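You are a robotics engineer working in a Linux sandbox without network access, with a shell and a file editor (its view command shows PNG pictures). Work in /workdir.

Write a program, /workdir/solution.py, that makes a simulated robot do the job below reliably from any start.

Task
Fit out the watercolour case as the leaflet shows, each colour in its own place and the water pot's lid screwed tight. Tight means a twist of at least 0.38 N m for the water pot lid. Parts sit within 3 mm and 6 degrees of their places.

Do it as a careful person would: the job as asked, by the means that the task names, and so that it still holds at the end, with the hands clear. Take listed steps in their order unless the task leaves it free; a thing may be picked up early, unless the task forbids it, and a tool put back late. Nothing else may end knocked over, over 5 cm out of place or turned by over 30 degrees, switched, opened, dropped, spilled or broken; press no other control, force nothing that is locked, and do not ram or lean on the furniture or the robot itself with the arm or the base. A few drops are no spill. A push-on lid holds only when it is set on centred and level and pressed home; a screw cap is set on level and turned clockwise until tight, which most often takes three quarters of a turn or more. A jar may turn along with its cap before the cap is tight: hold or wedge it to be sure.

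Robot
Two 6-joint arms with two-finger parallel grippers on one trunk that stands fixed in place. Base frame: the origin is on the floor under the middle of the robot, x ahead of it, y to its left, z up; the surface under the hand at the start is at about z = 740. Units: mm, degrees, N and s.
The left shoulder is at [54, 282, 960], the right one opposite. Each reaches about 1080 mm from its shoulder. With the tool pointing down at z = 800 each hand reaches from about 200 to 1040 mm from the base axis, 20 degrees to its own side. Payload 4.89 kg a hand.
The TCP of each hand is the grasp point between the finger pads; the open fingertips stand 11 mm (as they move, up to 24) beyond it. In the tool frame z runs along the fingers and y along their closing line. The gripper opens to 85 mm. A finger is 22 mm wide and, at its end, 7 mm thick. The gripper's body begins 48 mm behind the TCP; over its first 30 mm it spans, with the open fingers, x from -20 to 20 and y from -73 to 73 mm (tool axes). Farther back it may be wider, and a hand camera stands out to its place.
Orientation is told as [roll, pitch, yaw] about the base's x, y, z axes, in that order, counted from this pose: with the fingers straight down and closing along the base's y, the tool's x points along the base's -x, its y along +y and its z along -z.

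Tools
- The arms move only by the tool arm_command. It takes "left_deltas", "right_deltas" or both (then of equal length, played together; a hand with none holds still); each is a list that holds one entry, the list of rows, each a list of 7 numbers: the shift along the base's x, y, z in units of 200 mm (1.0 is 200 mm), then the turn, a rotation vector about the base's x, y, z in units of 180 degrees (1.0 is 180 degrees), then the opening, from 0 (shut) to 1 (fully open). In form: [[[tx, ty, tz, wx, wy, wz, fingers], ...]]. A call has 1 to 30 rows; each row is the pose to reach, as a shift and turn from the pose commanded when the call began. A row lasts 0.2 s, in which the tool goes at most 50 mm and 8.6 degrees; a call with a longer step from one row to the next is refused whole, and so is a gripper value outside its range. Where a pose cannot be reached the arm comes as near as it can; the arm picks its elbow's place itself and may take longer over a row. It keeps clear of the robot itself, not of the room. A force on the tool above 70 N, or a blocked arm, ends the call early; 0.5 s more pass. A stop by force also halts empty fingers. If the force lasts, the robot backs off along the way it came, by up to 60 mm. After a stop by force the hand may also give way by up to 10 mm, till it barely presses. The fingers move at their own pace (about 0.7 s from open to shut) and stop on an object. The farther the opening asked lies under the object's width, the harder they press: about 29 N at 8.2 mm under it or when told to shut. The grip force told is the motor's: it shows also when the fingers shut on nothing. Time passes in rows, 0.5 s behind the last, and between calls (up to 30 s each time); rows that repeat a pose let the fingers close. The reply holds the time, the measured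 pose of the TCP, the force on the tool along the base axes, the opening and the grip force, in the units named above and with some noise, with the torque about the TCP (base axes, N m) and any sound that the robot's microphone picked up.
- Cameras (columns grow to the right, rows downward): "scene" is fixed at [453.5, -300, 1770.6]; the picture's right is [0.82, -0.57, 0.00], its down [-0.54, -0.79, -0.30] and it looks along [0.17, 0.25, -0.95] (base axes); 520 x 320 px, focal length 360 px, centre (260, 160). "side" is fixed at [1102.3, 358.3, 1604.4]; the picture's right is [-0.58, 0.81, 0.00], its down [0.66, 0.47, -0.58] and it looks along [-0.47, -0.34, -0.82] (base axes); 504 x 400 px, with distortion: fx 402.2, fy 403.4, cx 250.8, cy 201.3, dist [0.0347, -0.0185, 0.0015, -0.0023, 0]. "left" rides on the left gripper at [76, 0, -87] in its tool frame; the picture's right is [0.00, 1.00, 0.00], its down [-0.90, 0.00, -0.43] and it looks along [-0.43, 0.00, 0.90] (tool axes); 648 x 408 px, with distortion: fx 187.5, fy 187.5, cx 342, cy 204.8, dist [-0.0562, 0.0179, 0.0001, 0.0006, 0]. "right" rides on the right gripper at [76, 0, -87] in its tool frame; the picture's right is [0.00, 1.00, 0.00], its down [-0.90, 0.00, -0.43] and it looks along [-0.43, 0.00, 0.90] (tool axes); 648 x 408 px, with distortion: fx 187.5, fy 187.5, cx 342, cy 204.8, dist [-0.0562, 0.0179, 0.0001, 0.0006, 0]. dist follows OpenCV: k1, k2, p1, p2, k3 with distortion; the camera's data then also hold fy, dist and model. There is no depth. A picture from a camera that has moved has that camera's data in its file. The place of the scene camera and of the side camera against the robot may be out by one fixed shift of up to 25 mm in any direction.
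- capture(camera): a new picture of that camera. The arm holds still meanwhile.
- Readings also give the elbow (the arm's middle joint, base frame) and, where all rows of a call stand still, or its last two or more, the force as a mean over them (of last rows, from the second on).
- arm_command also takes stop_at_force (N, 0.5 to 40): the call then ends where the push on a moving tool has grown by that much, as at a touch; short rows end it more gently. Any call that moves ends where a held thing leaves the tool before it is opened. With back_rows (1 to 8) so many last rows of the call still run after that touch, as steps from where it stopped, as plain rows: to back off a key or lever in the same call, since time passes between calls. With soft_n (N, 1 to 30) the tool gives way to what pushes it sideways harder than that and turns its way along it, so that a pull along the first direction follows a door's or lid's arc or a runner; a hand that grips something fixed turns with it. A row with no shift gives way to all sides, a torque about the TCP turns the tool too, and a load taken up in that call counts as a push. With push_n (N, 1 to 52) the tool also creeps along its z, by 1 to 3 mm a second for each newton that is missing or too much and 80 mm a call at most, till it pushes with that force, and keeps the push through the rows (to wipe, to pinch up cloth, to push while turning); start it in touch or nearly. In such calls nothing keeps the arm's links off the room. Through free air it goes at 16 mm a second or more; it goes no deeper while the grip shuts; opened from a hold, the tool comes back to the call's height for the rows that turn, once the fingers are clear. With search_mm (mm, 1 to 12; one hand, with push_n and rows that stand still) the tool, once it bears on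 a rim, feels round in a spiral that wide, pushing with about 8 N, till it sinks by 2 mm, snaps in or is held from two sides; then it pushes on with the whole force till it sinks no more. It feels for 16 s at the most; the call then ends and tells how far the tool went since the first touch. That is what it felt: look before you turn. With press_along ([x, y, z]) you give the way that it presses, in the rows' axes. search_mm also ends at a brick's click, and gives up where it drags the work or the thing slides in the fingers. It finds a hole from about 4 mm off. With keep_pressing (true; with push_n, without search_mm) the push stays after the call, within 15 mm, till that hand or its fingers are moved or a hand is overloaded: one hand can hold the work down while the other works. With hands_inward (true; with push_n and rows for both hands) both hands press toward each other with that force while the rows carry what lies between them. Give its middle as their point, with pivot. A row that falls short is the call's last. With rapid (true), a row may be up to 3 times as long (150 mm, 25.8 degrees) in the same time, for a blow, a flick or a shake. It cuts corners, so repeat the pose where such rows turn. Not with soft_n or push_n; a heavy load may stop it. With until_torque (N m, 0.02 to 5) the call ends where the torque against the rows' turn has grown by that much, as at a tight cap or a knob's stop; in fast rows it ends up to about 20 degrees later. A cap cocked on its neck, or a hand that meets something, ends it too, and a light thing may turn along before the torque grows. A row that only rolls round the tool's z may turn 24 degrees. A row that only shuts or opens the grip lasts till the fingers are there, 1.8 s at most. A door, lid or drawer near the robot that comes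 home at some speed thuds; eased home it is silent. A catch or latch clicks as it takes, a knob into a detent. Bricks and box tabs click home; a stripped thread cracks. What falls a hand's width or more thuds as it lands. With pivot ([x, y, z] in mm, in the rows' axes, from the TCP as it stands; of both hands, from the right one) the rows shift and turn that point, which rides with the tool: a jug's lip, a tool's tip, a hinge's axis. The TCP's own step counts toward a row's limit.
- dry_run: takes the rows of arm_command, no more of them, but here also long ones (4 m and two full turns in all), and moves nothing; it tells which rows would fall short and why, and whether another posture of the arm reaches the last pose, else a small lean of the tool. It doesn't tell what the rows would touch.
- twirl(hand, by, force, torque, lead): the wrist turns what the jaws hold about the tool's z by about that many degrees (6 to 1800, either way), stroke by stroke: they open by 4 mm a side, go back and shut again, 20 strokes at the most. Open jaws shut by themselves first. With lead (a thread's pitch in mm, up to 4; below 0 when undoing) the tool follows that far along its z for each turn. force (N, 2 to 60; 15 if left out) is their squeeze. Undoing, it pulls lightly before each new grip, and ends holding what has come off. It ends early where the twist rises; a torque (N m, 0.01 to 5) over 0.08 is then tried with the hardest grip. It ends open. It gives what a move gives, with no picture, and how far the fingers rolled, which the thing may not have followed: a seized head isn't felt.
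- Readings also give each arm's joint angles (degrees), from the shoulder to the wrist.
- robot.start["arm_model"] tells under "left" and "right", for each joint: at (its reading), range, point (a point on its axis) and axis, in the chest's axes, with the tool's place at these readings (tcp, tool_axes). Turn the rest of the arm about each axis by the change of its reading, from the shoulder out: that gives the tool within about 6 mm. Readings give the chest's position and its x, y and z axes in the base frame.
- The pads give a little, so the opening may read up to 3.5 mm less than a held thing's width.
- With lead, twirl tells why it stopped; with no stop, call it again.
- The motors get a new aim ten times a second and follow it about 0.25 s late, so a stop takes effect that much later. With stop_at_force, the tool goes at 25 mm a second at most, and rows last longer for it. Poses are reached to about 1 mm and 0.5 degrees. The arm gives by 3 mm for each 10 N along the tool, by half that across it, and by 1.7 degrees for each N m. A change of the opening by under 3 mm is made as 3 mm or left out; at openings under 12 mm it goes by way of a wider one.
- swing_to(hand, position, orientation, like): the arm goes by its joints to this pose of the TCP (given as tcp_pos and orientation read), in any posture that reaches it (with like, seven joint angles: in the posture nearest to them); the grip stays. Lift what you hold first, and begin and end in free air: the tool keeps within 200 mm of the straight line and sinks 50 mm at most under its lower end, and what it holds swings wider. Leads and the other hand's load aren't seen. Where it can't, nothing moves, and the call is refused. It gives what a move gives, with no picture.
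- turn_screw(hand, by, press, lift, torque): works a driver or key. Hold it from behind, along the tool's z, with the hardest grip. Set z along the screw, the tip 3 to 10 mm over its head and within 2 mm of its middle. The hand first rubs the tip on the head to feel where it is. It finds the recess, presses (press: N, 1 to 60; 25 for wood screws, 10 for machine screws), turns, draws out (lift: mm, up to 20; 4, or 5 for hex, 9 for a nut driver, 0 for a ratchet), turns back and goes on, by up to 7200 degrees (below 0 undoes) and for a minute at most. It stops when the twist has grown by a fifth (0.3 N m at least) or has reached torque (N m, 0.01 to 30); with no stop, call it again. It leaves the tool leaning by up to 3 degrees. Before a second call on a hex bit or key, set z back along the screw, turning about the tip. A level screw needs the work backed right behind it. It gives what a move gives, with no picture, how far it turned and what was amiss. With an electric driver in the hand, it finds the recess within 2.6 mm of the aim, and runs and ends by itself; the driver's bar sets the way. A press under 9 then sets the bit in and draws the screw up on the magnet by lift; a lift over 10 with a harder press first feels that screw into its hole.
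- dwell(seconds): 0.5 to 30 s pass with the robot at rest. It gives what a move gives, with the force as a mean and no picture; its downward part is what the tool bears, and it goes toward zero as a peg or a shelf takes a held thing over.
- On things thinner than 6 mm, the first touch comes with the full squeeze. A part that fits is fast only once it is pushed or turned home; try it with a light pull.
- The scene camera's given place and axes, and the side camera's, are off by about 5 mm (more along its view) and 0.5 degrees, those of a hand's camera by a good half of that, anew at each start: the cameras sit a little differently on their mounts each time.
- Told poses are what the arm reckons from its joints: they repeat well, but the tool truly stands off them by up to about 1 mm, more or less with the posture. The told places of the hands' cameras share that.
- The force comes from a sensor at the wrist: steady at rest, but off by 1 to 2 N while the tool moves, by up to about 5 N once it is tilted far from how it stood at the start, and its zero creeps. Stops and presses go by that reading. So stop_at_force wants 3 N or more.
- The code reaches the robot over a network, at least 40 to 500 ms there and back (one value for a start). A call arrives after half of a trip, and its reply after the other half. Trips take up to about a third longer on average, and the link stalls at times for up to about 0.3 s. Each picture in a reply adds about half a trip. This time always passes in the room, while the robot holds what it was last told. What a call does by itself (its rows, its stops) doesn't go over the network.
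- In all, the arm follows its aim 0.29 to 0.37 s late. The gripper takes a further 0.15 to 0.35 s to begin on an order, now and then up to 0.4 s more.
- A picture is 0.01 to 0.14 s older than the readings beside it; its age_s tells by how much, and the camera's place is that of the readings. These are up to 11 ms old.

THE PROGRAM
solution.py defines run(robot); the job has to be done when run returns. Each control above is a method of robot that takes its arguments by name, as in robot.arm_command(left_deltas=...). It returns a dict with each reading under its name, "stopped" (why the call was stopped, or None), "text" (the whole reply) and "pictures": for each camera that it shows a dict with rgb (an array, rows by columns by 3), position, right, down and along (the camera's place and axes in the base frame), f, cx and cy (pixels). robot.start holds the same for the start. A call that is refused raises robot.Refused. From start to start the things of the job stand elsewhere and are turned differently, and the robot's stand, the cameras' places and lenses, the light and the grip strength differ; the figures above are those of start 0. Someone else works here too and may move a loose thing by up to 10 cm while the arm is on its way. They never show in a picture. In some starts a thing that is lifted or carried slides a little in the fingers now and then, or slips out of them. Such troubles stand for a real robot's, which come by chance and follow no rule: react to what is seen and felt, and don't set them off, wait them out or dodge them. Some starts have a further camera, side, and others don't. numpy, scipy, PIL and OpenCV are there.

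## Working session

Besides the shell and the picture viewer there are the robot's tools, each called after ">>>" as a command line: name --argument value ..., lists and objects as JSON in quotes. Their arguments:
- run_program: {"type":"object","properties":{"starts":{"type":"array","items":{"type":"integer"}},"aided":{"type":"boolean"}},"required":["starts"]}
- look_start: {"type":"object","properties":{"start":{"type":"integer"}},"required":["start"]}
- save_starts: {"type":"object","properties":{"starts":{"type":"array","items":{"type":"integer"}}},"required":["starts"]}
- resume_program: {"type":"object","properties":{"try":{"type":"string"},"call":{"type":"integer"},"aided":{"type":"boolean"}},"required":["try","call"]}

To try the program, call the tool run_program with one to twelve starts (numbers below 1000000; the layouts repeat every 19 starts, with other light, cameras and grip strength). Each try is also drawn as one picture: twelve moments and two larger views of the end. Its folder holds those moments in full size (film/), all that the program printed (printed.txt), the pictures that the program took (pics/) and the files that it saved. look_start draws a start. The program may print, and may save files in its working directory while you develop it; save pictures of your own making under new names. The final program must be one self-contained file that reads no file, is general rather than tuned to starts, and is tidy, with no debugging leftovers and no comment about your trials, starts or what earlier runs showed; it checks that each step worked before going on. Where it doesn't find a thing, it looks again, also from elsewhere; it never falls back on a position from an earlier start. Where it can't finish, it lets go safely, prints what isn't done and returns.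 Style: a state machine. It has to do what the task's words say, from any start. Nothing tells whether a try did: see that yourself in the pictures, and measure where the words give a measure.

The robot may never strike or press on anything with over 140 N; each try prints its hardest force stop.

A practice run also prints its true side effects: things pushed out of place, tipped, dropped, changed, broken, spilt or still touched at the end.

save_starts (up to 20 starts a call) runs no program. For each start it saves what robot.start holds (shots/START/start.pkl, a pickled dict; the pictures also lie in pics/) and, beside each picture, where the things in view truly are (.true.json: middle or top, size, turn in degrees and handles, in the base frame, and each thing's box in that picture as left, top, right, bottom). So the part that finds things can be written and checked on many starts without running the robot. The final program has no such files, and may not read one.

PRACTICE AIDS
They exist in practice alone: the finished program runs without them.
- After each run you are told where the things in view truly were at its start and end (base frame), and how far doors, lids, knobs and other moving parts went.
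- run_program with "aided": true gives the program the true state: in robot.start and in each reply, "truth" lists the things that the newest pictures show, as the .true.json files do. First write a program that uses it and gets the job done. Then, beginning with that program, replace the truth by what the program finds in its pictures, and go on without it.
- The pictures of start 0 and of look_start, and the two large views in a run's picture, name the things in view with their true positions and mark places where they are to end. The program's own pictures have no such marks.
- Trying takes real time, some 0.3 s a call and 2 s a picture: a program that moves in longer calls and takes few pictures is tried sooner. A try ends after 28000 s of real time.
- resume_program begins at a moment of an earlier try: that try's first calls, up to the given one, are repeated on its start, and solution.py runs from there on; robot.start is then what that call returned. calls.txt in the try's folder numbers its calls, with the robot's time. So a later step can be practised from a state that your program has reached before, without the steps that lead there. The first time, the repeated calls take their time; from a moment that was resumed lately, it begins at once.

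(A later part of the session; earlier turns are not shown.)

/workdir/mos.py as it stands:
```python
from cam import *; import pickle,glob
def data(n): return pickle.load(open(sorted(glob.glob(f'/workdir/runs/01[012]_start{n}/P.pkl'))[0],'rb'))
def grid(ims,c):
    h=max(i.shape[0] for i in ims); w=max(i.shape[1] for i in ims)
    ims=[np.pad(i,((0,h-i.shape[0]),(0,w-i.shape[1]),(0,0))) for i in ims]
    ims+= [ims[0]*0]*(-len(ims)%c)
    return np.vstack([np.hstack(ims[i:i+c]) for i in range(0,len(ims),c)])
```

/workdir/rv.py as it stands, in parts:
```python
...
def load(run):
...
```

```bash
cd /workdir && cat src/4_vision.py src/5_recognise.py
```

```text
# ---------------------------------------------------------------- seeing

FINGER_ROW = 224


def sample(image, pixels):
    """The image at these (column, row) places."""
    at = [pixels[..., 1], pixels[..., 0]]
    if image.ndim == 2:
        return map_coordinates(image, at, np.float32, order=1, mode='nearest')
    return np.stack([sample(image[..., c], pixels) for c in range(image.shape[2])], -1)


def edge_field(rgb):
    """Edge directions as doubled-angle vectors: long at a clear edge, whatever its polarity."""
    r, g, b = cv2.split(np.log(cv2.GaussianBlur(np.float32(rgb), (0, 0), 0.7) + 25))
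    total = 0
    for channel in ((r + g + b) / 3, 1.5 * (r - b), 2 * g - r - b):
        dy, dx = np.gradient(channel)
        total = total + (dx + 1j * dy) ** 2
    peak = cv2.dilate(np.abs(total).astype(np.float32), np.ones((3, 3)))
    return (total / (peak + 0.035 ** 2)).astype(np.complex64)


class View:
    """One picture with its camera, the boxes of the hand in front of it, and the mat's colour."""

    def __init__(self, picture, mount, blocks, wood):
        u, _, vt = np.linalg.svd(np.array([picture['right'], picture['down'], picture['along']], float).T)
        self.told = shift(picture['position'])
        self.told[:3, :3] = u @ vt
        self.focal = np.array([picture['f'], picture.get('fy', picture['f'])])
        self.centre = np.array([picture['cx'], picture['cy']])
        self.dist = picture.get('dist', np.zeros(5))
        self.rgb = np.ascontiguousarray(picture['rgb'], np.uint8)
        self.blocks, self.wood = blocks, wood
        self.maps = {}
        self.mount(mount)

    def mount(self, correction):
        self.pose = self.told @ correction
        self.eye = place_of(self.pose)

    def project(self, points):
        """Pixels of the points, and which of them lie in the picture."""
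        local = (points - self.eye) @ self.pose[:3, :3]
        depth = np.maximum(local[..., 2], 1)
        x, y = local[..., 0] / depth, local[..., 1] / depth
        k1, k2, p1, p2, k3 = self.dist
        r2 = np.minimum(x * x + y * y, 4)
        gain = 1 + r2 * (k1 + r2 * (k2 + r2 * k3))
        bent = np.stack([x * gain + 2 * p1 * x * y + p2 * (r2 + 2 * x * x),
                         y * gain + 2 * p2 * x * y + p1 * (r2 + 2 * y * y)], -1)
        pixels = bent * self.focal + self.centre
        (rows, columns, _), column, row = self.rgb.shape, pixels[..., 0], pixels[..., 1]
        inside = (r2 < 2.4) & (depth > 15) & (column > 4) & (row > 4) & (column < columns - 5) & (row < rows - 5)
        return pixels, inside

    def slope(self, points):
        """Pixels per mm along the base's axes, as N x 2 x 3."""
        pixels = self.project(points[:, None] + 0.05 * np.eye(4, 3))[0]
        return (pixels[:, :3] - pixels[:, 3:]).swapaxes(1, 2) / 0.05

    def sees(self, points):
        points = np.atleast_2d(points)
        return self.project(points)[1] & ~hidden(self.eye, points, self.blocks)

    def colour(self, points):
        return np.median(sample(self.rgb, self.project(points)[0]), 0)

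    def ceiling(self):
        """The level at which each channel clips."""
        if 'ceiling' not in self.maps:
            self.maps['ceiling'] = np.percentile(self.rgb[::2, ::2].reshape(-1, 3), 99.9, axis=0)
        return self.maps['ceiling']

    def tint(self, name):
        if name not in self.maps:
            r, g, b = cv2.split(cv2.GaussianBlur(np.float32(self.rgb), (0, 0), 0.6))
            wr, wg, wb = map(float, self.wood)
            if name == 'wood':
                value = r - 0.8 * b
            elif name == 'white':
                value = 1.5 * (np.minimum(np.minimum(r, g), b) - 0.7 * wb / wr * np.maximum(np.maximum(r, g), b))
            elif name == 'grey':
                value = 150 * np.log((b + 3) / (r + 3) * wr / wb).clip(0, 0.4) * (4 * r / wr - 1.6).clip(0, 1)
            elif name == 'red':
                value = wg / wr * r - g
            elif name == 'yellow':
                value = np.maximum(1.5 * (wb / wg * g - b), 2.5 * (np.minimum(r, g) - 220))
            else:
                value = 1.5 * (b - wb / wr * r)
            self.maps[name] = value
        return self.maps[name]

    def edges(self):
        if 'edges' not in self.maps:
            self.maps['edges'] = edge_field(self.rgb)
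        return self.maps['edges']


def match_edges(shape, pose, view, reach, blocks):
    """Seeks the shape's edges in a view, within reach pixels of where the pose puts them.

    Gives the points in sight, their pixel shift per mm, the offsets found and which were found.
    """
    step = shape.steps(pose[None], view.eye)[0]
    points = carry(pose, shape.points[step != 0])
    tangents = shape.tangents[step != 0] @ pose[:3, :3].T * step[step != 0, None]
    sight = points - view.eye
    margin = np.linalg.norm(sight, axis=1, keepdims=True) / view.focal[0]
    outside = points - 2 * margin * unit(np.cross(tangents, sight))
    pixels, keep = view.project(points)
    if shape.blocks:
        keep &= ~hidden(view.eye, outside + sight, view.blocks + blocks + moved(pose, shape.blocks))
        keep &= ~hidden(view.eye, points - 0.5 * unit(sight), moved(pose, shape.blocks))
    else:
        keep &= ~hidden(view.eye, outside - 2 * unit(sight), view.blocks + blocks)
    points, pixels = points[keep], pixels[keep]
    slope = view.slope(points)
    along = unit(np.einsum('nij,nj->ni', slope, tangents[keep]))
    across = along[:, ::-1] * [1, -1]
    stations = np.arange(-reach - 1, reach + 1.01, 0.5)
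    strip = pixels[:, None, None] + stations[:, None, None] * across[:, None, None] \
        + np.array([-1, 0, 1])[:, None] * along[:, None, None]
    profile = sample(view.tint(shape.tint), strip).mean(2)
    rise, stations = profile[:, 2:] - profile[:, :-2], stations[1:-1]
    before, middle, after = rise[:, :-2], rise[:, 1:-1], rise[:, 2:]
    peaks = (middle >= before) & (middle >= after) & (middle > 2.5)
    best = np.argmax(peaks * np.sqrt(np.abs(middle)) * np.exp(-(stations[1:-1] / reach) ** 2), 1)
    a, b, c, found = (m[np.arange(len(best)), best] for m in (before, middle, after, peaks))
    offsets = stations[best + 1] + 0.25 * (a - c) / np.minimum(a - 2 * b + c, -1e-6)
    return points, np.einsum('ni,nij->nj', across, slope), np.where(found, offsets, 0), found


def rigid_rows(points, gains, frame):
    """Pixel shifts per mm and per degree of a motion in this frame."""
    gains = gains @ frame[:3, :3]
    return np.hstack([gains, np.radians(np.cross(carry(inverse(frame), points), gains))])


def motion(vector):
    return shift(vector[:3]) @ turn(vector[3:])


def robust_step(rows, offsets, state, spread, scale):
    """The change of state that explains the offsets, with outliers weighed down."""
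    prior = np.diag(1 / np.square(spread))
    change, weights = np.zeros(len(state)), 1 / (1 + (offsets / (2 * scale)) ** 2)
    for _ in range(5):
        weighed = rows.T * weights
        change = np.linalg.solve(weighed @ rows + prior, weighed @ offsets - prior @ state)
        weights = 1 / (1 + ((offsets - rows @ change) / scale) ** 2)
    return change


def fit(shape, pose, views, spread, blocks=(), axes=np.eye(4), reaches=(4, 3, 2, 2)):
    """Refines a pose; spread tells how free it is along and about the axes.

    Gives the pose and the share of the shape's edges that are seen where it puts them.
    """
    frame = put_at(axes, place_of(pose))
    start, state, share = inverse(frame) @ pose, np.zeros(6), 0.0
    for reach in reaches if views else ():
        matches = [match_edges(shape, pose, view, reach, list(blocks)) for view in views]
        points, gains, offsets, found = (np.concatenate(m) for m in zip(*matches))
        if found.sum() < 8:
            return pose, 0.0
        rows = rigid_rows(points[found], gains[found], put_at(frame, place_of(pose)))
        change = robust_step(rows, offsets[found], state, spread, reach / 4)
        state += change
        pose = frame @ motion(state) @ start
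        share = np.exp(-(offsets[found] - rows @ change) ** 2).sum() / (len(found) + 4)
    return pose, share


def best_of(fits):
    return max(fits, key=lambda result: result[1])


def calibrate(case, views):
    """Finds the case and how the camera sits on its mount, from views in differing attitudes."""
    spread = [30, 30, 0.3, 0.02, 0.02, 10, 1, 1, 1, 0.1, 0.1, 0.1]
    start, state, share = case, np.zeros(12), 0.0
    for reach in (9, 7, 5, 4, 3, 2, 2):
        rows, offsets, total = [], [], 0
        for view in views:
            points, gains, offset, found = match_edges(CASE, case, view, reach, [])
            rows.append(np.hstack([rigid_rows(points, gains, case), -rigid_rows(points, gains, view.pose)])[found])
            offsets.append(offset[found])
            total += len(found)
        rows, offsets = np.vstack(rows), np.concatenate(offsets)
        change = robust_step(rows, offsets, state, spread, reach / 4)
        state += change
        case, mount = start @ motion(state[:6]), motion(state[6:])
        for view in views:
            view.mount(mount)
        share = np.exp(-(offsets - rows @ change) ** 2).sum() / (total + 4)
    return case, mount, share


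def has_hue(colours, wood, hues):
    """Which colours differ from wood and lie in these ranges."""
    logs = np.log((colours + 3.0) / wood)
    green, blue = logs[..., 1] - logs[..., 0], logs[..., 2] - logs[..., 0]
    fits = np.hypot(green, blue) > 0.2
    for value, (low, high) in zip((green, blue, logs[..., 2]), hues):
        fits &= (low < value) & (value < high)
    return fits


def plan_maps(views, area, z, cell, hues):
    """The views' edges on a level plane, and where they show these hues; columns run along x, rows along y."""
    x0, x1, y0, y1 = area
    x, y = np.meshgrid(np.arange(x0, x1, cell), np.arange(y0, y1, cell))
    points = np.stack([x, y, np.full(x.shape, z)], -1)
    edges, patches, weights = 0, np.zeros(x.shape), 1e-3
    for view in views:
        pixels, inside = view.project(points)
        inside &= pixels[..., 1] < FINGER_ROW
        sight = points - view.eye
        weight = inside * (200 * sight[..., 2] / np.einsum('ijk,ijk->ij', sight, sight)) ** 2
        picture = cv2.remap(view.rgb, pixels.astype(np.float32), None, cv2.INTER_LINEAR,
                            borderMode=cv2.BORDER_REPLICATE)
        edges, weights = edges + weight * edge_field(picture), weights + weight
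        if hues:
            patches += weight * has_hue(picture, view.wood, hues)
    return edges / weights, patches / weights


def spot(shape, views, area, z, yaws, cell, hues=None):
    """Yields poses of an upright shape whose origin lies at height z, the likeliest first."""
    step = shape.steps(np.eye(4)[None], Z * 1e5)[0]
    upper = (step != 0) & (shape.points[:, 2] > shape.points[step != 0, 2].max() - 11)
    points, tangents = shape.points[upper], shape.tangents[upper]
    field, patches = plan_maps(views, area, z + points[:, 2].mean(), cell, hues)
    parts = [cv2.GaussianBlur(part.astype(np.float32), (0, 0), 1.0) for part in (field.real, field.imag)]
    radius = int(np.linalg.norm(points[:, :2], axis=1).max() / cell) + 1
    scores = []
    for yaw in yaws:
        column, row = np.round(carry(spin(yaw), points)[:, :2] / cell).astype(int).T + radius
        kernel = np.zeros((2 * radius + 1,) * 2, np.complex64)
        np.add.at(kernel, (row, column), -(carry(spin(yaw), tangents) @ [1, 1j, 0]) ** 2 / len(points))
        scores.append(sum(cv2.filter2D(part, -1, k.copy(), borderType=cv2.BORDER_CONSTANT)
                          for part, k in zip(parts, (kernel.real, kernel.imag))))
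    girth = np.abs(points[:, :2]).max(0).min()
    best, which = np.max(scores, 0) + 0.25 * cv2.GaussianBlur(patches, (0, 0), 0.7 * girth / cell), np.argmax(scores, 0)
    while best.max() > 0:
        row, column = np.unravel_index(best.argmax(), best.shape)
        yield shift(area[0] + column * cell, area[2] + row * cell, z) @ spin(yaws[which[row, column]])
        cv2.circle(best, (int(column), int(row)), int(20 / cell), -1.0, -1)


def edge_scores(shape, poses, views):
    """How well each of many poses lines up with the edges in the views."""
    every = max(1, len(shape.points) // 56)
    middle = np.median(place_of(poses), 0)
    points = np.vstack([shape.points[::every].T, np.ones(len(shape.points[::every]))])
    relative = poses[:, :3] - shift(middle)[:3] * [0, 0, 0, 1]
    total = 0
    for view in views:
        slope = view.slope(middle[None])[0]
        plane = slope[0] + 1j * slope[1]
        nearness = view.pose[:3, 2] / ((middle - view.eye) @ view.pose[:3, 2])
        pixels = view.project(middle)[0] @ [1, 1j] + plane @ relative @ points / (1 + nearness @ relative @ points)
        rows, columns = view.rgb.shape[:2]
        edges = view.edges()[np.clip(pixels.imag + 0.5, 0, rows - 1).astype(int),
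                             np.clip(pixels.real + 0.5, 0, columns - 1).astype(int)]
        along = plane @ poses[:, :3, :3] @ shape.tangents[::every].T
        length = np.abs(along) + 1e-6
        agree = -(edges * np.conj(along) ** 2).real / length - 0.2 * length
        total = total + (agree * (shape.steps(poses, view.eye, every) != 0)).sum(1) / np.linalg.norm(slope[0])
    return total


def search(kind, middle, levels, views):
    """The pose of a part that lies in any attitude near this point, on one of these levels."""
    rng, count = np.random.default_rng(0), 1500
    lean = unit(rng.normal(size=(count, 3)) * [1, 1, 0]) * rng.uniform(0, 1, (count, 1))
    lean[:count // 2] = 0
    chances = (1, 0, 0) if kind.size[0] > 100 else (0.65, 0.3, 0.05) if kind is PAN else (0.8, 0.05, 0.15)
    lying = np.array([0 * X, 90 * Y, 90 * X])[rng.choice(3, count, p=chances)]
    attitude = Rotation.from_rotvec(rng.uniform(0, 360, (count, 1)) * Z, degrees=True) \
        * Rotation.from_rotvec(lean * min(45, 1400 / kind.size.max()), degrees=True) \
        * Rotation.from_rotvec(lying, degrees=True)
    poses = np.tile(np.eye(4), (count, 1, 1))
    poses[:, :3, :3] = attitude.as_matrix()
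    poses[:, :2, 3] = middle[:2] + rng.normal(0, 4, (count, 2))
    poses[:, 2, 3] = rng.choice(levels, count) + kind.height(poses)
    for keep, reach in ((80, 1.8), (40, 1.2), (20, 0.7), (10, 0.4)):
        best = poses[np.argsort(-edge_scores(kind.shape, poses, views))[:keep]]
        tries = np.repeat(best, 10, 0)
        jitter = Rotation.from_rotvec(rng.normal(0, 120 / kind.size.max() * reach, (len(tries), 3)), degrees=True)
        tries[:, :3, :3] = jitter.as_matrix() @ tries[:, :3, :3]
        tries[:, :3, 3] += rng.normal(0, 0.8 * reach, (len(tries), 3))
        poses = np.vstack([best, tries])
    return poses[edge_scores(kind.shape, poses, views).argmax()]


def face_points(kind, pose):
    """Points about the middle of a part's top."""
    return carry(pose, stack((rectangle(*kind.size[:2] / 6), kind.size[2] / 2), ([[0, 0]], kind.size[2] / 2)))


def hue_fits(kind, pose, views):
    """Whether most views show the kind's hue on some of the part at this pose."""
    points = carry(pose, skin([(np.eye(4), kind.size / 2 - 1)], kind.size.min() / 3))
    return np.median([has_hue(sample(v.rgb, v.project(points)[0]), v.wood, kind.hues).mean() for v in views]) > 0.1


def shows_white(pan, views):
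    """Whether there is a white rim or wall at this pose."""
    points = carry(pan, skin([(np.eye(4), PAN.size / 2 - 1)], 3))
    whiteness = [sample(view.tint('white'), view.project(points)[0]) / view.wood[2] for view in views]
    return np.median(np.percentile(whiteness, 90, axis=1)) > 0.58


def paint_costs(pan, views):
    """How badly each paint explains the pan's top, for any light, glare and clipping; None if unseen."""
    upness = max(0.0, pan[2, 2])
    light, glare = np.reshape(np.meshgrid(np.linspace(-3, 3, 19), np.linspace(0, 1.5, 16) ** 2), (2, -1, 1, 1))
    shade = (0.62 + 0.38 * upness) * np.exp(light * (0.3 - 0.15 * upness))
    paints = np.array([*PAINTS.values(), SHADED_WHITE])
    shown = ((paints * shade) ** 2.2 + glare * np.array([1, 1.3, 1.75]) ** 2.2) ** (1 / 2.2)
    costs = []
    for view in views:
        if unit(view.eye - place_of(pan)) @ pan[:3, 2] > 0.28:
            miss = (np.minimum(shown * view.wood, view.ceiling()) - view.colour(face_points(PAN, pan))) \
                / (0.06 * view.wood.mean())
            cost = (np.square(miss).sum(2) + light[:, 0] ** 2 + 4 * glare[:, 0]).min(0)
            cost[0] = min(cost[0], cost[-1] + 12 * upness ** 2)
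            costs.append(np.log1p(cost[:-1] / 4))
    return np.mean(costs, 0) if costs else None


def is_coloured(costs):
    """Whether a reading shows a paint that can't be taken for the pan's own white."""
    return costs is not None and costs.argmin() not in PALE


def both_ways_up(pose):
    return [pose, pose @ turn(180 * Y)]


def same_box(pose):
    """The poses in which a part fills the same box."""
    return [pose @ turn(180 * axis) for axis in (0 * X, X, Y, Z)]


def turn_paint_up(pan, views):
    """The pan's pose, turned over if its other face shows a colour, and how well each paint suits its top."""
    readings = [(pose, paint_costs(pose, views)) for pose in both_ways_up(pan)]
    coloured = [(pose, costs) for pose, costs in readings if is_coloured(costs)]
    return min(coloured, key=lambda c: c[1].min() - c[1][0]) if coloured else readings[0]


def lying_flat(kind, pose, levels):
    """The nearest pose in which a part lies flat on one of these levels."""
    up = pose[2, :3]
    axis = np.eye(3)[np.abs(up).argmax()] * np.sign(up[np.abs(up).argmax()])
    if kind.is_round and abs(up[2]) < 0.7:
        axis = up * [1, 1, 0]
    flat = put_at(swing(pose[:3, :3] @ axis, Z) @ pose, place_of(pose))
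    flat[2, 3] = min(levels + kind.height(flat), key=lambda z: abs(z - pose[2, 3]))
    return flat


def apart(kind, a, b):
    """How far any corner of a part lies apart in two poses."""
    return np.linalg.norm(corners(a, kind.size / 2) - corners(b, kind.size / 2), axis=1).max()


def settle(kind, shape, pose, views, levels, blocks):
    """Fits a part as lying flat and as leaning; flat counts unless leaning explains clearly more."""
    lean = 8 if kind.size[0] < 100 else 1.5
    free, free_share = fit(shape, pose, views, [3, 3, 3, lean, lean, 8], blocks, reaches=(5, 3, 2, 2))
    flat = lying_flat(kind, free, levels)
    flat, flat_share = fit(shape, flat, views, [3, 3, 0.01, 0.01, 0.01, 8], blocks, reaches=(3, 2, 2))
    leaning = apart(kind, flat, free) > 3.5 and tilt_of(flat @ inverse(free)) > 0.7 * lean
    can_roll = kind.is_round and abs(flat[2, 2]) < 0.5
    doubt = 1.1 if can_roll or leaning and len(levels) > 1 else 1.3 if leaning else 1.6
    return (free, free_share) if free_share > doubt * flat_share else (flat, flat_share)


Sighting = namedtuple('Sighting', 'share pose paint')
LEAST_SHARE, SURE_SHARE = 0.35, 0.55


def slide_into_tint(kind, pose, views):
    """A long part's pose, shifted along it to where most of its length shows its tint."""
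    half, shifts = int(kind.size[0] / 2), np.arange(-90, 91)
    points = carry(pose, [[x, y, kind.size[2] / 4] for x in range(-half - 90, half + 91)
                          for y in kind.size[1] * np.array([-0.25, 0, 0.25])])
    votes = 0
    for view in views:
        seen, tints = view.sees(points), sample(view.tint(kind.shape.tint), view.project(points)[0])
        level = max(10, np.percentile(tints * seen, 75))
        votes = votes + seen * (np.clip(tints / level, 0, 0.6) - 0.3)
    totals = np.convolve(votes.reshape(-1, 3).sum(1), np.ones(2 * half + 1), 'valid')
    return pose @ shift(shifts[np.argmax(totals - 0.02 * np.abs(shifts))] * X)


def lid_end(pose, views):
    """How much more of the shut pot shows blue toward the top of this pose than toward its bottom."""
    body = stack(*((circle(20, 12), z) for z in (-19, -14, 14, 19)))
    ends = stack(*((circle(10, 6), z) for z in (-22, 22)))
    local, normals = np.vstack([body, ends]), np.vstack([body * [1, 1, 0], ends * Z]) @ pose[:3, :3].T
    points, votes = carry(pose, local), 0
    for view in views:
        facing = (unit(view.eye - points) * unit(normals)).sum(1) > 0.4
        blue = has_hue(sample(view.rgb, view.project(points)[0]), view.wood, BLUE)
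        votes += (facing * (blue - 0.5) * np.sign(local[:, 2])).sum()
    return votes


def examine(kind, pose, views, levels, blocks):
    """Fits a part from a pose that is nearly right, and tells which way up it is."""
    if kind is PAN:
        pose, paint = turn_paint_up(pose, views)
        pose, share = settle(kind, PAINTED_PAN if is_coloured(paint) else PAN.shape, pose, views, levels, blocks)
        return Sighting(share * shows_white(pose, views), *turn_paint_up(pose, views))
    starts = [pose]
    if kind.size[0] > 100:
        spread, ends = [4, 4, 1, 0.1, 0.1, 3], (0, 180) if kind is BRUSH else (0,)
        pose = slide_into_tint(kind, fit(kind.shape, pose, views, spread, blocks, reaches=(4, 2))[0], views)
        starts = [best_of(fit(kind.shape, pose @ spin(yaw), views, spread, blocks, reaches=(4, 2)) for yaw in ends)[0]]
    elif kind is SHUT_POT:
        starts = [max(both_ways_up(pose), key=lambda start: lid_end(start, views))]
    elif kind in (POT, DISH):
        starts = both_ways_up(pose)
    fits = [settle(kind, kind.shape, start, views, levels, blocks) for start in starts]
    pose, share = max(fits, key=lambda result: result[1] * (1 + 0.1 * result[0][2, 2]))
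    return Sighting(share * hue_fits(kind, pose, views), pose, None)


def locate(kind, guess, views, levels, blocks):
    """The best account of a part that lies near a guessed pose; only pans are apt to lie tumbled."""
    first = examine(kind, guess, views, levels, blocks)
    if first.share > SURE_SHARE + 0.15:
        return first
    found = same_box(search(kind, place_of(guess), levels, views))
    second = examine(kind, min(found, key=(lambda p: angle_apart(p, guess)) if kind is PAN else tilt_of),
                     views, levels, blocks)
    doubt = 1.3 if kind is not PAN and tilt_of(second.pose) > tilt_of(first.pose) + 45 else 1.05
    return second if second.share > doubt * first.share else first


def cake_sign(pan, view):
    """How clearly a pale pan shows a cake inside its near rim, by a dark line or a tinge; over 1 is clear."""
    sight = (view.eye - place_of(pan)) @ pan[:3, :3]
    near = np.abs(sight[:2]).argmax()
    outward, along = np.eye(3)[near] * np.sign(sight[near]), np.eye(3)[1 - near]
    half = PAN.size / 2
    points = (half[near] - np.arange(-2, 5, 0.2))[:, None] * outward + 6 * np.sign(sight[2]) * Z \
        + np.linspace(-0.6, 0.6, 21)[:, None, None] * half[1 - near] * along
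    colours = sample(view.rgb, view.project(carry(pan, points))[0]).mean(0) + 1
    profile, coolness = colours.mean(1), np.log(colours[:, 2] / colours[:, 0])
    banks = np.minimum(np.maximum.accumulate(profile), np.maximum.accumulate(profile[::-1])[::-1])
    return max((1 - profile / banks)[10:28].max() / 0.04, (coolness[10:28].max() - coolness[-4:].mean()) / 0.4)
```

```bash
cd /workdir && cat shim.py mk.py sub.py rv.py s24.py t_plan.py lg.sh; ls runs | tail -30
```

```text
# ======== dev shim
import pickle as _pk, time as _tm, traceback as _tb
_log=open('log.txt','w'); _V=[]; _S={'state':'','t':0,'truth':{},'n':0}
def _L(*a): print('%6.1f'%_S['t'],*a,file=_log,flush=True)
def _p(T): return 'None' if T is None else '(%.1f %.1f %.1f|t%.1f y%.1f)'%(*place_of(T),tilt_of(T),yaw_of(T))
def _t(T): return '(%.1f %.1f %.1f|t%.1f h%.1f)'%(*place_of(T),angle_between(T[:3,2],-Z),heading_of(T))
class _R:
    def __init__(s,r): s.r=r; s.start=r.start; s.Refused=r.Refused
    def arm_command(s,**k):
        h='left' if 'left_deltas' in k else 'right'; r=s.r.arm_command(**k); _S['t']=r['t']; _S['n']+=1; rows=k[h+'_deltas'][0]
        _L('   #%d'%_S['n'],h[0],len(rows),{a:b for a,b in k.items() if 'deltas' not in a} or '','o%.0f'%(rows[-1][6]*85),r[h+'_tcp_pos'],r[h+'_orientation'],'F',r[h+'_force'],'T',r[h+'_wrist_torque'],'w',r[h+'_width'],r[h+'_grasp_force'],r['stopped'] or '',
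           ' '.join(l for l in r['text'].split('\n') if any(w in l for w in('sound','search','short','felt','heard','note'))))
        return r
    def capture(s,**k):
        r=s.r.capture(**k); _S['n']+=1; _S['truth']=r.get('truth'); _S['pic']=r['pictures'][k['camera']]; return r
_look=Arm.look
def _lk(a):
    v=_look(a); j=_S['job']; p=j.part; sc=j.scene
    _V.append(dict(note=_S.get('note'),n=_S['n'],hand=a.name,pic={**{k:x for k,x in _S['pic'].items() if k!='rgb'},'position':place_of(v.told)},mount=a.mount,wood=a.wood,tool=a.pose,width=a.width,state=_S['state'],truth=_S['truth'],
        part=p and p.step.name,case=sc and sc.case,station=sc and sc.station,parts=sc and [(q.step.name,q.pose,q.seated,q.paint) for q in sc.parts],plan=j.plan and (j.plan.grip.pose,j.plan.target,j.plan.seats)))
    _L('   #%d pic'%_S['n'],a.name); _pk.dump(_V,open('V.pkl','wb')); return v
Arm.look=_lk
def _near(T):
    c=[t for t in (_S['truth'] or []) if 'case' not in t['name']]
    if not c or T is None: return ''
    t=min(c,key=lambda t:np.linalg.norm(t['centre']-place_of(T))); e=place_of(T)-t['centre']
    return 'TRUE %s e%s t%s y%s'%(t['name'],e.round(1),t['tilt'],t['yaw']) if np.linalg.norm(e)<25 else ''
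def _wrap(name):
    f=getattr(Job,name)
    def g(j):
        _S['state']=name; _L(name,j.part and j.part.step.name,'cpu%.0f'%_tm.process_time())
        try: r=f(j)
        except Setback as e: _L('  SETBACK',e); raise
        except ValueError: _L('  SETBACK',_tb.format_exc()); raise
        if name in('set_up','seek'):
            _L('  case',_p(j.scene.case),'mounts',[place_of(a.mount).round(1) for a in j.arms])
            for q in j.scene.parts: _L('    ',q.step.name,_p(q.pose),'%.2f'%getattr(q,'share',0),'?' if q.is_doubtful() else '','S' if q.seated else '')
        if name=='look': _L('  seen',_p(j.part.pose),'%.2f'%j.part.share,_near(j.part.pose),'plan',j.plan.arm.name,j.plan.seats,_t(j.part.pose@j.plan.grip.pose),'>',_t(j.plan.target@j.plan.grip.pose),'w%.0f/%.0f'%j.plan.grip[1:])
        if name=='peep': _L('  shadows',j.part.cake_signs)
        return r
    setattr(Job,name,g)
for _n in 'set_up seek look peep take bring lay seat check set_lid_on start_thread lift_pot clamp_pot tighten hand_back recover inspect finish'.split(): _wrap(_n)
_fc=Scene.follow_case
def _fcase(s,v):
    r=_fc(s,v); j=_S['job']
    if _S['state']=='bring': _L('  held',_near(j.part.pose),'case',_p(j.scene.case))
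    return r
Scene.follow_case=_fcase
_lw=Job.lower
def _lower(j,d):
    h=_lw(j,d); _L('  height %.1f'%h); return h
Job.lower=_lower
_is=Scene.is_seated
def _iss(s,p,v):
    r=_is(s,p,v)
    if not r and p.seated: _L('  NOTSEATED',p.step.name,len(v))
    return r
Scene.is_seated=_iss
def run(robot):
    j=_S['job']=Job(_R(robot))
    try: j.run()
    except Exception: _L(_tb.format_exc()); print(_tb.format_exc()[-600:])
    print('t',_S['t'],'cpu',round(_tm.process_time()))
import glob,sys,os
import re
def text(): return re.sub(r'\n{4,}','\n\n\n',re.sub(r'(\n# -{20,} .*\n)\n(?=\n?(class|def|@))',r'\1\n',''.join(open(f).read().strip('\n')+'\n\n\n' for f in sorted(glob.glob('/workdir/src/[0-9]*.py'))))).rstrip()+'\n'
t='/workdir/.M%d'%os.getpid(); open(t,'w').write(text()); os.replace(t,'/workdir/M.py')
if len(sys.argv)>1:
    open('/workdir/solution.py','w').write(text()+''.join(open(f).read() for f in sys.argv[1:] if f!='final'))
def sub(f,a,b):
    f='/workdir/src/'+[x for x in __import__('os').listdir('/workdir/src') if x.startswith(str(f)) and x.endswith('.py')][0]
    s=open(f).read(); assert s.count(a)==1,(f,a[:60],s.count(a)); open(f,'w').write(s.replace(a,b))
def between(f,a,b,new):
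    f='/workdir/src/'+[x for x in __import__('os').listdir('/workdir/src') if x.startswith(str(f)) and x.endswith('.py')][0]
    s=open(f).read(); assert s.count(a)==1,(f,a,s.count(a)); i=s.index(a); j=s.index(b,i) if b else len(s); open(f,'w').write(s[:i]+new+s[j:])
from dev import *
from PIL import Image
class Lazy(dict):
    def __missing__(e,k):
        assert k=='view'
        p=dict(e['pic']); p['rgb']=np.array(Image.open(e['file']).convert('RGB'))
        return View(p,e['mount'],moved(e['tool'],finger_blocks(e['width'])+palm_blocks(e['width'])),e['wood'])
def load(run):
    V=pickle.load(open(f'/workdir/runs/{run}/V.pkl','rb')); out={}
    fs=sorted((f for f in glob.glob(f'/workdir/runs/{run}/pics/*.png') if '/000_' not in f),key=lambda f:int(f.split('/')[-1].split('_')[0]))
    for e,f in zip(V,fs):
        assert e['hand'] in f; out[e['n']]=Lazy(e,file=f)
    for h in ('left','right'):
        L=[e for e in out.values() if e['hand']==h]
        for e in L: e['wood'],e['mount']=L[-1]['wood'],L[-1]['mount']
    return out
def show(ims,c=2,name='a'): cv2.imwrite(f'/workdir/v/{name}.png',grid(ims,c)[...,::-1])
def tpose(t):
    return t
def plot(xs,ys,title='',lo=0,hi=255,w=300,h=220,mean=True):
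    im=np.full((h,w,3),255,np.uint8); X_=((xs-xs[0])/(xs[-1]-xs[0])*(w-1)); rng=np.random.default_rng(1)
    for g in np.arange(np.ceil(xs[0]),xs[-1],2): cv2.line(im,(int(np.interp(g,xs,X_)),0),(int(np.interp(g,xs,X_)),h),(150,150,150) if g==0 else (230,230,230),1)
    f=lambda y:np.c_[X_,(hi-y)/(hi-lo)*h].round().astype(np.int32)
    for y in ys[::max(1,len(ys)//20)]: cv2.polylines(im,[f(y)],False,[int(c) for c in rng.integers(60,230,3)],1,cv2.LINE_AA)
    if len(ys) and mean: cv2.polylines(im,[f(np.mean(ys,0))],False,(0,0,0),2,cv2.LINE_AA)
    cv2.putText(im,title,(3,h-5),0,.45,(0,0,0),1); im[:,0]=0; im[0]=0; return im
def crop(v,point,blocks=(),s=3,r=50):
    c=v.project(np.array(point,float))[0].astype(int).clip(0,[647,407])
    im=wire(v,blocks,s); return np.pad(im,((r*s,r*s),(r*s,r*s),(0,0)))[c[1]*s:c[1]*s+2*r*s,c[0]*s:c[0]*s+2*r*s]
from rv import *
import sys
def scene_of(e):
    sc=Scene(e['station']); sc.case=e['case']; steps={s.name:s for s in LEAFLET+[SHUT_POT_STEP]}; sc.parts=[]
    for n,P,se,pa in e['parts']:
        p=Part(steps[n]); p.pose,p.seated,p.paint=P,se,pa; sc.parts.append(p)
    return sc
if __name__=='__main__':
    R={}
    for s in (0,4,5):
        V=load(f'013_start{s}')
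        for e in V.values():
            if e['state']=='check':
                sc=scene_of(e); p=[p for p in sc.parts if p.step.name==e['part']][0]
                T,sh=sc.measure(p,[e['view']]); R.setdefault(('check',p.step.name.split()[-1]),[]).append([*sc.misfit(p,T),sh])
        es=[e for e in V.values() if e['state']=='inspect']; sc=scene_of(es[-1]); vs=[e['view'] for e in es]; sc.follow_case(vs)
        for p in sc.parts:
            T,sh=sc.measure(p,sc.best_views(vs,p.pose)); R.setdefault(('insp',p.step.name.split()[-1]),[]).append([*sc.misfit(p,T),sh])
        if s==int(sys.argv[1]): show([v.rgb for v in vs],2)
    for k,r in sorted(R.items()): r=np.array(r); print(k,len(r),'dist',np.percentile(r[:,0],[50,100]),'ang',np.percentile(r[:,1],[50,100]),'share',np.percentile(r[:,2],[0,50,100]))
from dev import *
from tr import ld
import sys
cal=pickle.load(open('cal.pkl','rb'))
def scene(n):
    f='scene%d.pkl'%n
    if not os.path.exists('cache/'+f):
        P=data(n)['P']; V=[]
        for h in('left','right'):
            case,m=cal[n,h]; W=[view(p,m) for p in P if p['hand']==h and p['tag'] in('survey','cal')]; w=matcol(case,W[:5])
            for v in W: v.wood=w
            V+=W
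        S=Scene(put_at(case,[*case[:2,3],749.3])); S.survey(V); pickle.dump((S.case,[(p.step.name,p.pose,p.paint) for p in S.parts]),open('cache/'+f,'wb'))
    case,L=pickle.load(open('cache/'+f,'rb')); S=Scene(case)
    for p,(nm,pose,paint) in zip(S.parts,L): p.pose,p.paint=pose,paint
    return S
def flat(kind,t):
    up=t[2,:3]; ax=np.eye(3)[np.abs(up).argmax()]*np.sign(up[np.abs(up).argmax()]); f=put_at(swing(t[:3,:3]@ax,Z)@t,place_of(t)); f[2,3]=749.3+kind.height(f); return f
if __name__=='__main__':
  for n in eval(sys.argv[1]):
    class R: start=ld(n%19)
    arms=Arm(R,'left'),Arm(R,'right'); S=scene(n); out='%d %s:'%(n,place_of(S.case)[:2].round()); T0=time.time()
    for p in S.parts:
        t0=time.time(); o=''
        for k in range(5):
            pl=Planner(S,arms,p); plan=pl.direct(p.pose) if tilt_of(p.pose)<45 else None
            if p.is_pale() and not pl.peeps(p.pose): o+='(nopeep)'; plan=None
            if p.is_pale(): o+='(%d)'%len(pl.peeps(p.pose))
            plan=plan or pl.detour(p.pose)
            if plan is None: o+='FAIL'; break
            a=plan.arm; a.aim=plan.target@plan.grip.pose; t1,t2=(angle_between((q@plan.grip.pose)[:3,2],-Z) for q in(p.pose,plan.target))
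            o+=a.name[0]+('' if plan.seats and t2<1 and plan.grip.opening-plan.grip.width>13 and t1<25 else '[%d>%d o%d%s]'%(t1,t2,plan.grip.opening-plan.grip.width,'' if plan.seats else ' t%d>%d'%(tilt_of(p.pose),tilt_of(plan.target))))
            if plan.seats: p.pose=plan.target; p.seated=True; break
            p.pose=flat(p.kind,plan.target)
        dt=time.time()-t0; out+=' '+(p.step.name[:6]+':' if len(o)>1 else '')+o+('(%.0fs)'%dt if dt>2 else '')
    print(out,'%.0fs'%(time.time()-T0),flush=True)
#!/bin/bash
# lg.sh RUN [regex]
grep -v '   #' /workdir/runs/$1/log.txt | grep -v '^ *[0-9.]*      ' | grep -E "${2:-.}" | cut -c1-${3:-200}
019_start12
019_start14
019_start15
019_start16
019_start17
019_start18
019_start6
019_start7
019_start8
019_start9
020_start14
020_start9
021_start1
021_start12
021_start16
021_start18
021_start2
021_start3
022_start100
022_start101
022_start102
022_start103
022_start104
022_start105
022_start106
022_start107
022_start108
022_start109
022_start110
022_start111
```

```bash
cd /workdir && cat s40.py s47.py; for s in 100 101 102 103 104 105 106 107 108 109 110 111; do echo == $s; grep -B0 'SETBACK' runs/022_start$s/log.txt | cut -c1-150 | head -12; cat runs/022_start$s/printed.txt | tail -2; done
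```

```text
import re,glob,collections
C=collections.Counter()
for f in sorted(glob.glob('runs/0(19|2)*/log.txt'.replace('(19|2)','[12]'))):
    if f[5:8]<'018': continue
    L=[l for l in open(f) if '   #' not in l]
    for i,l in enumerate(L):
        m=re.search(r'seen \(\S+ \S+ (\S+)\|t(\S+) .*plan \w+ (\w+) \(\S+ \S+ (\S+)\|t(\S+) .* w(\d+)/',l)
        if m and ' take ' in L[i+1] and 'pan' in L[i+1] and float(m[2])<1 and float(m[5])<6:
            nxt=L[i+2]
            C[m[6],round((float(m[4])-float(m[1]))*2)/2,nxt.split('SETBACK')[1].strip()[:22] if 'SETBACK' in nxt else 'ok']+=1
for k in sorted(C): print(k,C[k])
import re,glob,pickle,numpy as np
np.set_printoptions(precision=0,suppress=True)
for f in sorted(glob.glob('runs/0[12]*/log.txt')):
    if f[5:8]<'018': continue
    L=[l for l in open(f)]; V=None
    for i,l in enumerate(L):
        if 'SETBACK' in l and ('left the' in l):
            V=V or pickle.load(open(f.replace('log.txt','V.pkl'),'rb'))
            calls=[x for x in L[:i] if re.match(r' *[\d.]+ +#\d+ [lr] ',x)]; P=lambda x:np.array(eval(re.search(r'o\d+ (\[.*?\])',x)[1]))
            n=int(re.search(r'#(\d+)',calls[-1])[1]); seen=[x for x in L[:i] if ' seen ' in x][-1]; nm=re.search(r'TRUE (.*?) e\[',seen); nm=nm and nm[1]
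            part=re.search(r'recover (.*) cpu',L[i+1])[1]; row=re.search(r'row (\d+)',l)
            tr=[t for e in V if n<e['n']<n+16 for t in e['truth'] or [] if t['name']==nm and 'rail' not in nm]
            z=re.search(r'seen \(\S+ \S+ (\S+)\|t(\S+) .*plan \w+ \w+ \(\S+ \S+ (\S+)\|t(\S+)',seen)
            print(f[5:17],part[:11].ljust(11),seen.split()[-1],'dz%.0f'%(float(z[3])-float(z[1])),'row',row and row[1],'from',P(calls[-2]),'stop',P(calls[-1]),'lands',tr and (np.array(tr[0]['centre'])-[*P(calls[-1])[:2],0],tr[0]['tilt']))
== 100
The case is fitted out.
t 1092.0 cpu 38
== 101
 275.8   SETBACK it is not where it was seen
The case is fitted out.
t 1087.6 cpu 49
== 102
 476.3   SETBACK stopped in row 2 (left hand): the held thing left the tool; the commanded pose is now the measured one
--
 567.0   SETBACK stopped in row 9 (left hand): the held thing left the tool; the commanded pose is now the measured one
The case is fitted out.
t 975.4 cpu 45
== 103
 700.8   SETBACK it is not where it was seen
The case is fitted out.
t 1127.6 cpu 44
== 104
 147.6   SETBACK stopped in row 8 (right hand): the held thing left the tool; the commanded pose is now the measured one
--
 160.5   SETBACK no way to take it
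--
 178.8   SETBACK no way to take it
--
 194.9   SETBACK no way to take it
--
 210.1   SETBACK no way to take it
--
 227.9   SETBACK no way to take it
--
The case is fitted out.
t 1502.1 cpu 163
== 105
 193.6   SETBACK it is not where it was seen
The case is fitted out.
t 955.0 cpu 45
== 106
The case is fitted out.
t 883.4 cpu 41
== 107
 396.0   SETBACK stopped in row 4 (left hand): the held thing left the tool; the commanded pose is now the measured one
--
 409.0   SETBACK no way to take it
--
 424.2   SETBACK no way to take it
--
 462.7   SETBACK the grip missed
--
 485.1   SETBACK stopped in row 2 (right hand): the held thing left the tool; the commanded pose is now the measured one
--
 496.0   SETBACK stopped in row 2 (right hand): the held thing left the tool; the commanded pose is now the measured one
--
Not done: blue pan, teal pan, green pan, beige pan, brown pan, black pan, sponge, dish, water pot, lid, brush.
t 1118.1 cpu 200
== 108
 385.4   SETBACK it is not where it was seen
--
 420.9   SETBACK it is not where it was seen
--
 557.7   SETBACK it is not where it was seen
--
 700.5   SETBACK it does not go into its seat
--
 704.1   SETBACK stopped in row 11 (right hand): the held thing left the tool; the commanded pose is now the measured one
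--
 863.0   SETBACK stopped in row 6 (left hand): the held thing left the tool; the commanded pose is now the measured one
--
The case is fitted out.
t 1418.7 cpu 80
== 109
 491.2   SETBACK the grip missed
--
 524.5   SETBACK the grip missed
--
 550.0   SETBACK the grip missed
--
 596.9   SETBACK stopped in row 8 (left hand): the held thing left the tool; the commanded pose is now the measured one
--
 665.3   SETBACK it is not where it was seen
--
 883.5   SETBACK stopped in row 6 (right hand): the held thing left the tool; the commanded pose is now the measured one
The case is fitted out.
t 1169.3 cpu 60
== 110
 608.3   SETBACK it does not go into its seat
The case is fitted out.
t 978.0 cpu 38
== 111
 816.3   SETBACK stopped in row 6 (right hand): the held thing left the tool; the commanded pose is now the measured one
--
 906.2   SETBACK it left the fingers
The case is fitted out.
t 1221.1 cpu 52
```

```bash
cd /workdir && export OMP_NUM_THREADS=1 && python s40.py; ls cache | tr '\n' ' '; ./lg.sh 022_start109 'seen|SETBACK|take' 190 | sed -n '/teal/,$p' | head -24
```

```text
('19', 23.5, 'ok') 39
('19', 26.5, 'ok') 2
('30', 23.0, 'ok') 330
('30', 23.0, 'stopped in row 6 (left') 4
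('30', 23.0, 'stopped in row 6 (righ') 1
('30', 23.0, 'the fingers met someth') 6
('30', 23.0, 'the grip missed') 1
('30', 24.5, 'ok') 16
('30', 26.0, 'ok') 5
('30', 26.0, 'stopped in row 2 (left') 1
('30', 26.0, 'the fingers met someth') 2
('30', 26.0, 'the grip missed') 3
('30', 27.0, 'the grip missed') 4
scene1.pkl scene14.pkl scene17.pkl scene19.pkl scene21.pkl scene23.pkl scene24.pkl scene25.pkl scene26.pkl scene27.pkl scene28.pkl scene29.pkl scene3.pkl scene32.pkl scene33.pkl scene36.pkl  480.3   seen (817.5 440.0 746.9|t0.0 y147.4) 0.84 TRUE teal paint pan e[-0.5  0.  -0.1] t0 y147.0 plan left True (817.5 440.0 772.9|t0.0 h-32.6) > (798.5 85.2 792.9|t0.0 h-90.0) w30/44
 480.3 take teal pan cpu34
 491.2   SETBACK the grip missed
 503.1   seen (816.2 438.0 746.9|t0.0 y149.3) 0.84 TRUE teal paint pan e[-0.8  0.  -0.1] t0 y149.0 plan left True (816.2 438.0 772.9|t0.0 h149.3) > (798.5 85.2 792.9|t0.0 h-90.0) w30/44
 512.5   seen (816.0 438.1 746.9|t0.0 y148.5) 0.84 TRUE teal paint pan e[-1.   0.1 -0.1] t0 y149.0 plan left True (816.0 438.1 772.9|t0.0 h148.5) > (798.5 85.2 792.9|t0.0 h90.0) w30/44
 512.5 take teal pan cpu34
 524.5   SETBACK the grip missed
 539.1   seen (814.8 437.6 746.9|t0.0 y148.5) 0.87 TRUE teal paint pan e[-0.2 -0.4 -0.1] t0 y148.0 plan left True (814.8 437.6 772.9|t0.0 h-31.5) > (798.5 85.2 792.9|t0.0 h-90.0) w30/44
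 539.1 take teal pan cpu35
 550.0   SETBACK the grip missed
 561.7   seen (814.1 437.8 746.9|t0.0 y149.1) 0.81 TRUE teal paint pan e[-0.9 -0.2 -0.1] t0 y149.0 plan left True (812.2 439.0 772.8|t5.0 h-30.9) > (798.5 87.5 792.8|t5.0 h-90.0) w30/44
 561.7 take teal pan cpu35
 586.4   seen (675.5 142.2 755.9|t0.0 y138.7) 0.81 TRUE green paint pan e[-0.5  0.2 -0.1] t0 y139.0 plan left True (675.5 142.2 778.9|t0.0 h-41.3) > (798.7 58.9 789.9|t0.0 h-90.1) w30/44
 586.4 take green pan cpu36
 596.9   SETBACK stopped in row 8 (left hand): the held thing left the tool; the commanded pose is now the measured one
 665.3   SETBACK it is not where it was seen
 689.6   seen (725.8 107.9 773.5|t3.8 y117.5) 0.86 TRUE green paint pan e[-0.2 -0.1 -0.5] t0 y117.0 plan left True (725.9 109.5 796.4|t3.8 h-62.5) > (799.6 58.4 789.9|t0.0 h-90.0) w30/44
 689.6 take green pan cpu53
 712.5   seen (818.6 290.8 755.9|t0.0 y118.7) 0.66 TRUE beige paint pan e[-0.4 -0.2 -0.1] t0 y118.0 plan left True (818.6 290.8 778.9|t0.0 h-61.3) > (798.6 32.3 789.9|t0.0 h-89.9) w30/44
 712.5 take beige pan cpu54
 737.5   seen (723.4 409.9 755.9|t0.0 y32.7) 0.76 TRUE brown paint pan e[-0.6 -0.1 -0.1] t0 y-147.0 plan left True (723.4 409.9 778.9|t0.0 h-147.3) > (799.3 7.1 789.9|t0.0 h-89.8) w30/44
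 737.5 take brown pan cpu54
 763.1   seen (624.8 240.0 750.9|t18.1 y101.4) 0.80 TRUE black paint pan e[-0.2  0.  -0.1] t21 y101.0 plan left True (617.7 238.7 772.8|t18.1 h-78.6) > (798.8 -19.4 789.9|t0.0 h-89.9) w30/44
 763.1 take black pan cpu54
```

```bash
cd /workdir && ./lg.sh 022_start107 '.' 200 | sed -n '/look.* blue pan/,$p' | head -8;  grep -n -B9 -A2 -m1 'SETBACK' runs/022_start107/log.txt | cut -c1-220; echo; grep -n -B9 -A2 -m1 'SETBACK' runs/022_start102/log.txt | cut -c1-220
```

```text
 379.6 look blue pan cpu34
 385.6   seen (740.0 381.9 747.2|t0.0 y89.0) 0.83 TRUE blue paint pan e[0.  0.9 0.2] t0 y89.0 plan left False (740.0 381.9 773.8|t0.0 h-1.0) > (681.5 193.0 782.8|t0.0 h-0.2) w19/33
 385.6 take blue pan cpu34
 394.5 bring blue pan cpu34
 396.0   SETBACK stopped in row 4 (left hand): the held thing left the tool; the commanded pose is now the measured one
 396.0 recover blue pan cpu34
 401.0 seek blue pan cpu34
 409.0   case (666.0 -59.2 749.2|t0.0 y-0.2) mounts [array([ 1.8, -1.1,  2.5]), array([-3.8,  0.4,  1.6])]
352- 385.6    #214 pic left
353- 385.6   seen (740.0 381.9 747.2|t0.0 y89.0) 0.83 TRUE blue paint pan e[0.  0.9 0.2] t0 y89.0 plan left False (740.0 381.9 773.8|t0.0 h-1.0) > (681.5 193.0 782.8|t0.0 h-0.2) w19/33
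354- 385.6 take blue pan cpu34
355- 387.4    #215 l 2  o33 [739.9, 381.8, 809.1] [-0.3, -0.3, -1.2] F [0.6, -0.1, -0.5] T [0.0, 0.08, 0.01] w 32.8 0.0  
356- 390.6    #216 l 12 {'stop_at_force': 6} o33 [740.5, 381.7, 773.3] [-0.3, -0.3, -1.2] F [0.5, 0.0, -0.4] T [-0.01, 0.06, 0.01] w 32.8 0.2  
357- 392.4    #217 l 2  o9 [740.6, 381.7, 773.6] [-0.2, -0.3, -1.2] F [0.4, 0.1, 0.6] T [0.01, 0.03, 0.02] w 18.8 30.4  
358- 394.5    #218 l 6  o9 [739.8, 381.4, 813.5] [-0.3, -0.3, -1.2] F [-0.4, -0.4, -0.8] T [0.05, -0.06, -0.02] w 18.8 30.3  
359- 394.5 bring blue pan cpu34
360- 396.0    #219 l 10  o9 [720.2, 315.0, 833.1] [0.3, -0.3, -0.4] F [-0.2, 0.1, -0.9] T [-0.03, -0.04, 0.0] w 10.1 0.1 stopped in row 4 (left hand): the held thing left the tool; the commanded pose is now the measured 
361: 396.0   SETBACK stopped in row 4 (left hand): the held thing left the tool; the commanded pose is now the measured one
362- 396.0 recover blue pan cpu34
363- 397.1    #220 l 1  o9 [720.0, 314.5, 833.1] [0.2, -0.3, -0.5] F [-0.3, -0.3, -0.1] T [0.04, -0.05, -0.01] w 10.1 0.1  heard: thud

430- 466.2    #266 l 18  o44 [460.5, 399.3, 837.8] [0.1, 0.2, -176.4] F [0.5, -0.8, -0.6] T [0.13, 0.03, -0.03] w 44.0 0.1  
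431- 466.2    #267 pic left
432- 468.4    #268 l 6  o44 [553.7, 439.5, 817.6] [0.0, 0.2, -176.5] F [-0.3, -1.0, -0.1] T [0.13, -0.05, 0.01] w 44.0 0.1  
433- 468.4    #269 pic left
434- 468.4   seen (553.3 439.4 747.0|t0.0 y3.9) 0.81 TRUE green paint pan e[ 0.3  0.4 -0. ] t0 y-176.0 plan left True (553.3 439.4 773.0|t0.0 h-176.1) > (649.7 59.3 793.0|t0.0 h89.9) w30/44
435- 468.4 take green pan cpu33
436- 469.7    #270 l 2  o44 [553.6, 439.7, 808.3] [0.0, 0.2, -176.0] F [0.4, -0.7, 0.9] T [0.09, 0.04, 0.0] w 44.0 0.0  
437- 472.9    #271 l 12 {'stop_at_force': 6} o44 [552.9, 439.7, 773.3] [0.0, 0.2, -176.0] F [1.0, 0.0, -0.7] T [0.01, 0.11, 0.02] w 44.0 0.0  
438- 476.3    #272 l 2  o20 [554.0, 440.3, 777.8] [-0.2, 0.5, -176.2] F [-0.1, 0.7, 0.2] T [-0.07, -0.04, -0.01] w 17.3 0.0 stopped in row 2 (left hand): the held thing left the tool; the commanded pose is now the measur
439: 476.3   SETBACK stopped in row 2 (left hand): the held thing left the tool; the commanded pose is now the measured one
440- 476.3 recover green pan cpu33
441- 476.3 look green pan cpu33
```

```bash
cd /workdir && export OMP_NUM_THREADS=1 && cat > mkscenes.py <<'EOF'
import pickle,glob,re
out={}
for f in sorted(glob.glob('runs/0[12]*/V.pkl')):
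    m=re.match(r'runs/(\d+)_start(\d+)',f)
    if m[1]<'016': continue
    try: V=pickle.load(open(f,'rb'))
    except Exception as e: print(f,e); continue
    es=[e for e in V if e['state']=='look' and e.get('parts') and all(p[1] is not None for p in e['parts'])]
    if es and es[0]['part']=='back rail':
        e=es[0]; out[int(m[2])%19]=dict(run=m[0],station=e['station'],case=e['case'],parts=e['parts'])
for k in sorted(out): print(k,out[k]['run'])
pickle.dump(out,open('cache/layouts.pkl','wb'))
EOF
python mkscenes.py; cat dev.py | head -30
```

```text
1 runs/021_start1
2 runs/021_start2
3 runs/021_start3
5 runs/022_start100
6 runs/022_start101
7 runs/022_start102
8 runs/022_start103
9 runs/022_start104
10 runs/022_start105
11 runs/022_start106
12 runs/022_start107
13 runs/022_start108
14 runs/022_start109
15 runs/022_start110
16 runs/022_start111
17 runs/019_start17
18 runs/021_start18
import os,pickle,glob,time; os.system('python /workdir/mk.py')
from M import *
from mos import data,grid,save
np.set_printoptions(precision=2,suppress=True,linewidth=160)
NS=[int(f.split('start')[1].split('/')[0]) for f in sorted(glob.glob('/workdir/runs/01[01]_*/P.pkl'))]
def toolpose(p):
    T=shift(p['tcp']); T[:3,:3]=Rotation.from_euler('xyz',p['ori'],degrees=True).as_matrix()@np.diag([-1,1,-1.]); return T
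def view(p,m=np.eye(4),w=85,wood=np.array([175,135,97.])): return View(p,m,moved(toolpose(p),finger_blocks(w)+palm_blocks(w)),wood)
def matcol(case,V):
    pts=carry(case,[[x,y,0] for x in range(-160,80,12) for y in [*range(-400,-170,12),*range(180,410,12)]]); return np.median(np.vstack([sample(v.rgb,v.project(pts[v.sees(pts)])[0]) for v in V]),0)
def truth(P): return list({(t['name'],tuple(t['centre'])):t for p in P for t in (p['truth'] or [])}.values())
def draw(shape,pose,v,blocks=[],s=4,r=None,reach=2):
    pts,g,o,f=match_edges(shape,pose,v,reach,list(blocks)); px=v.project(pts)[0]
    im=cv2.resize(v.rgb,None,fx=s,fy=s,interpolation=cv2.INTER_CUBIC).clip(0,255).astype(np.uint8)
    for u,k,d in zip(px,f,o): cv2.circle(im,tuple(np.round((u+.5)*s-.5).astype(int)),1,(0,255,0) if k and abs(d)<.8 else (255,0,255) if k else (255,0,0),-1)
    if r:
        c=(v.project(place_of(pose))[0]*s).astype(int).clip(0,[647*s,407*s]); im=np.pad(im,((r*s,r*s),(r*s,r*s),(0,0)))[c[1]:c[1]+2*r*s,c[0]:c[0]+2*r*s]
    return im

def wire(v,blocks,s=1,im=None,col=(0,255,0)):
    if im is None: im=cv2.resize(v.rgb,None,fx=s,fy=s,interpolation=cv2.INTER_CUBIC).clip(0,255).astype(np.uint8)
    for b in blocks:
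        C=corners(*b)
        for i in range(8):
            for k in(1,2,4):
                if not i&k:
                    px,ok=v.project(C[i]+np.linspace(0,1,30)[:,None]*(C[i|k]-C[i]))
                    for u in px[ok]: cv2.circle(im,tuple(np.round((u+.5)*s-.5).astype(int)),0 if s<2 else 1,col,-1)
    return im
```

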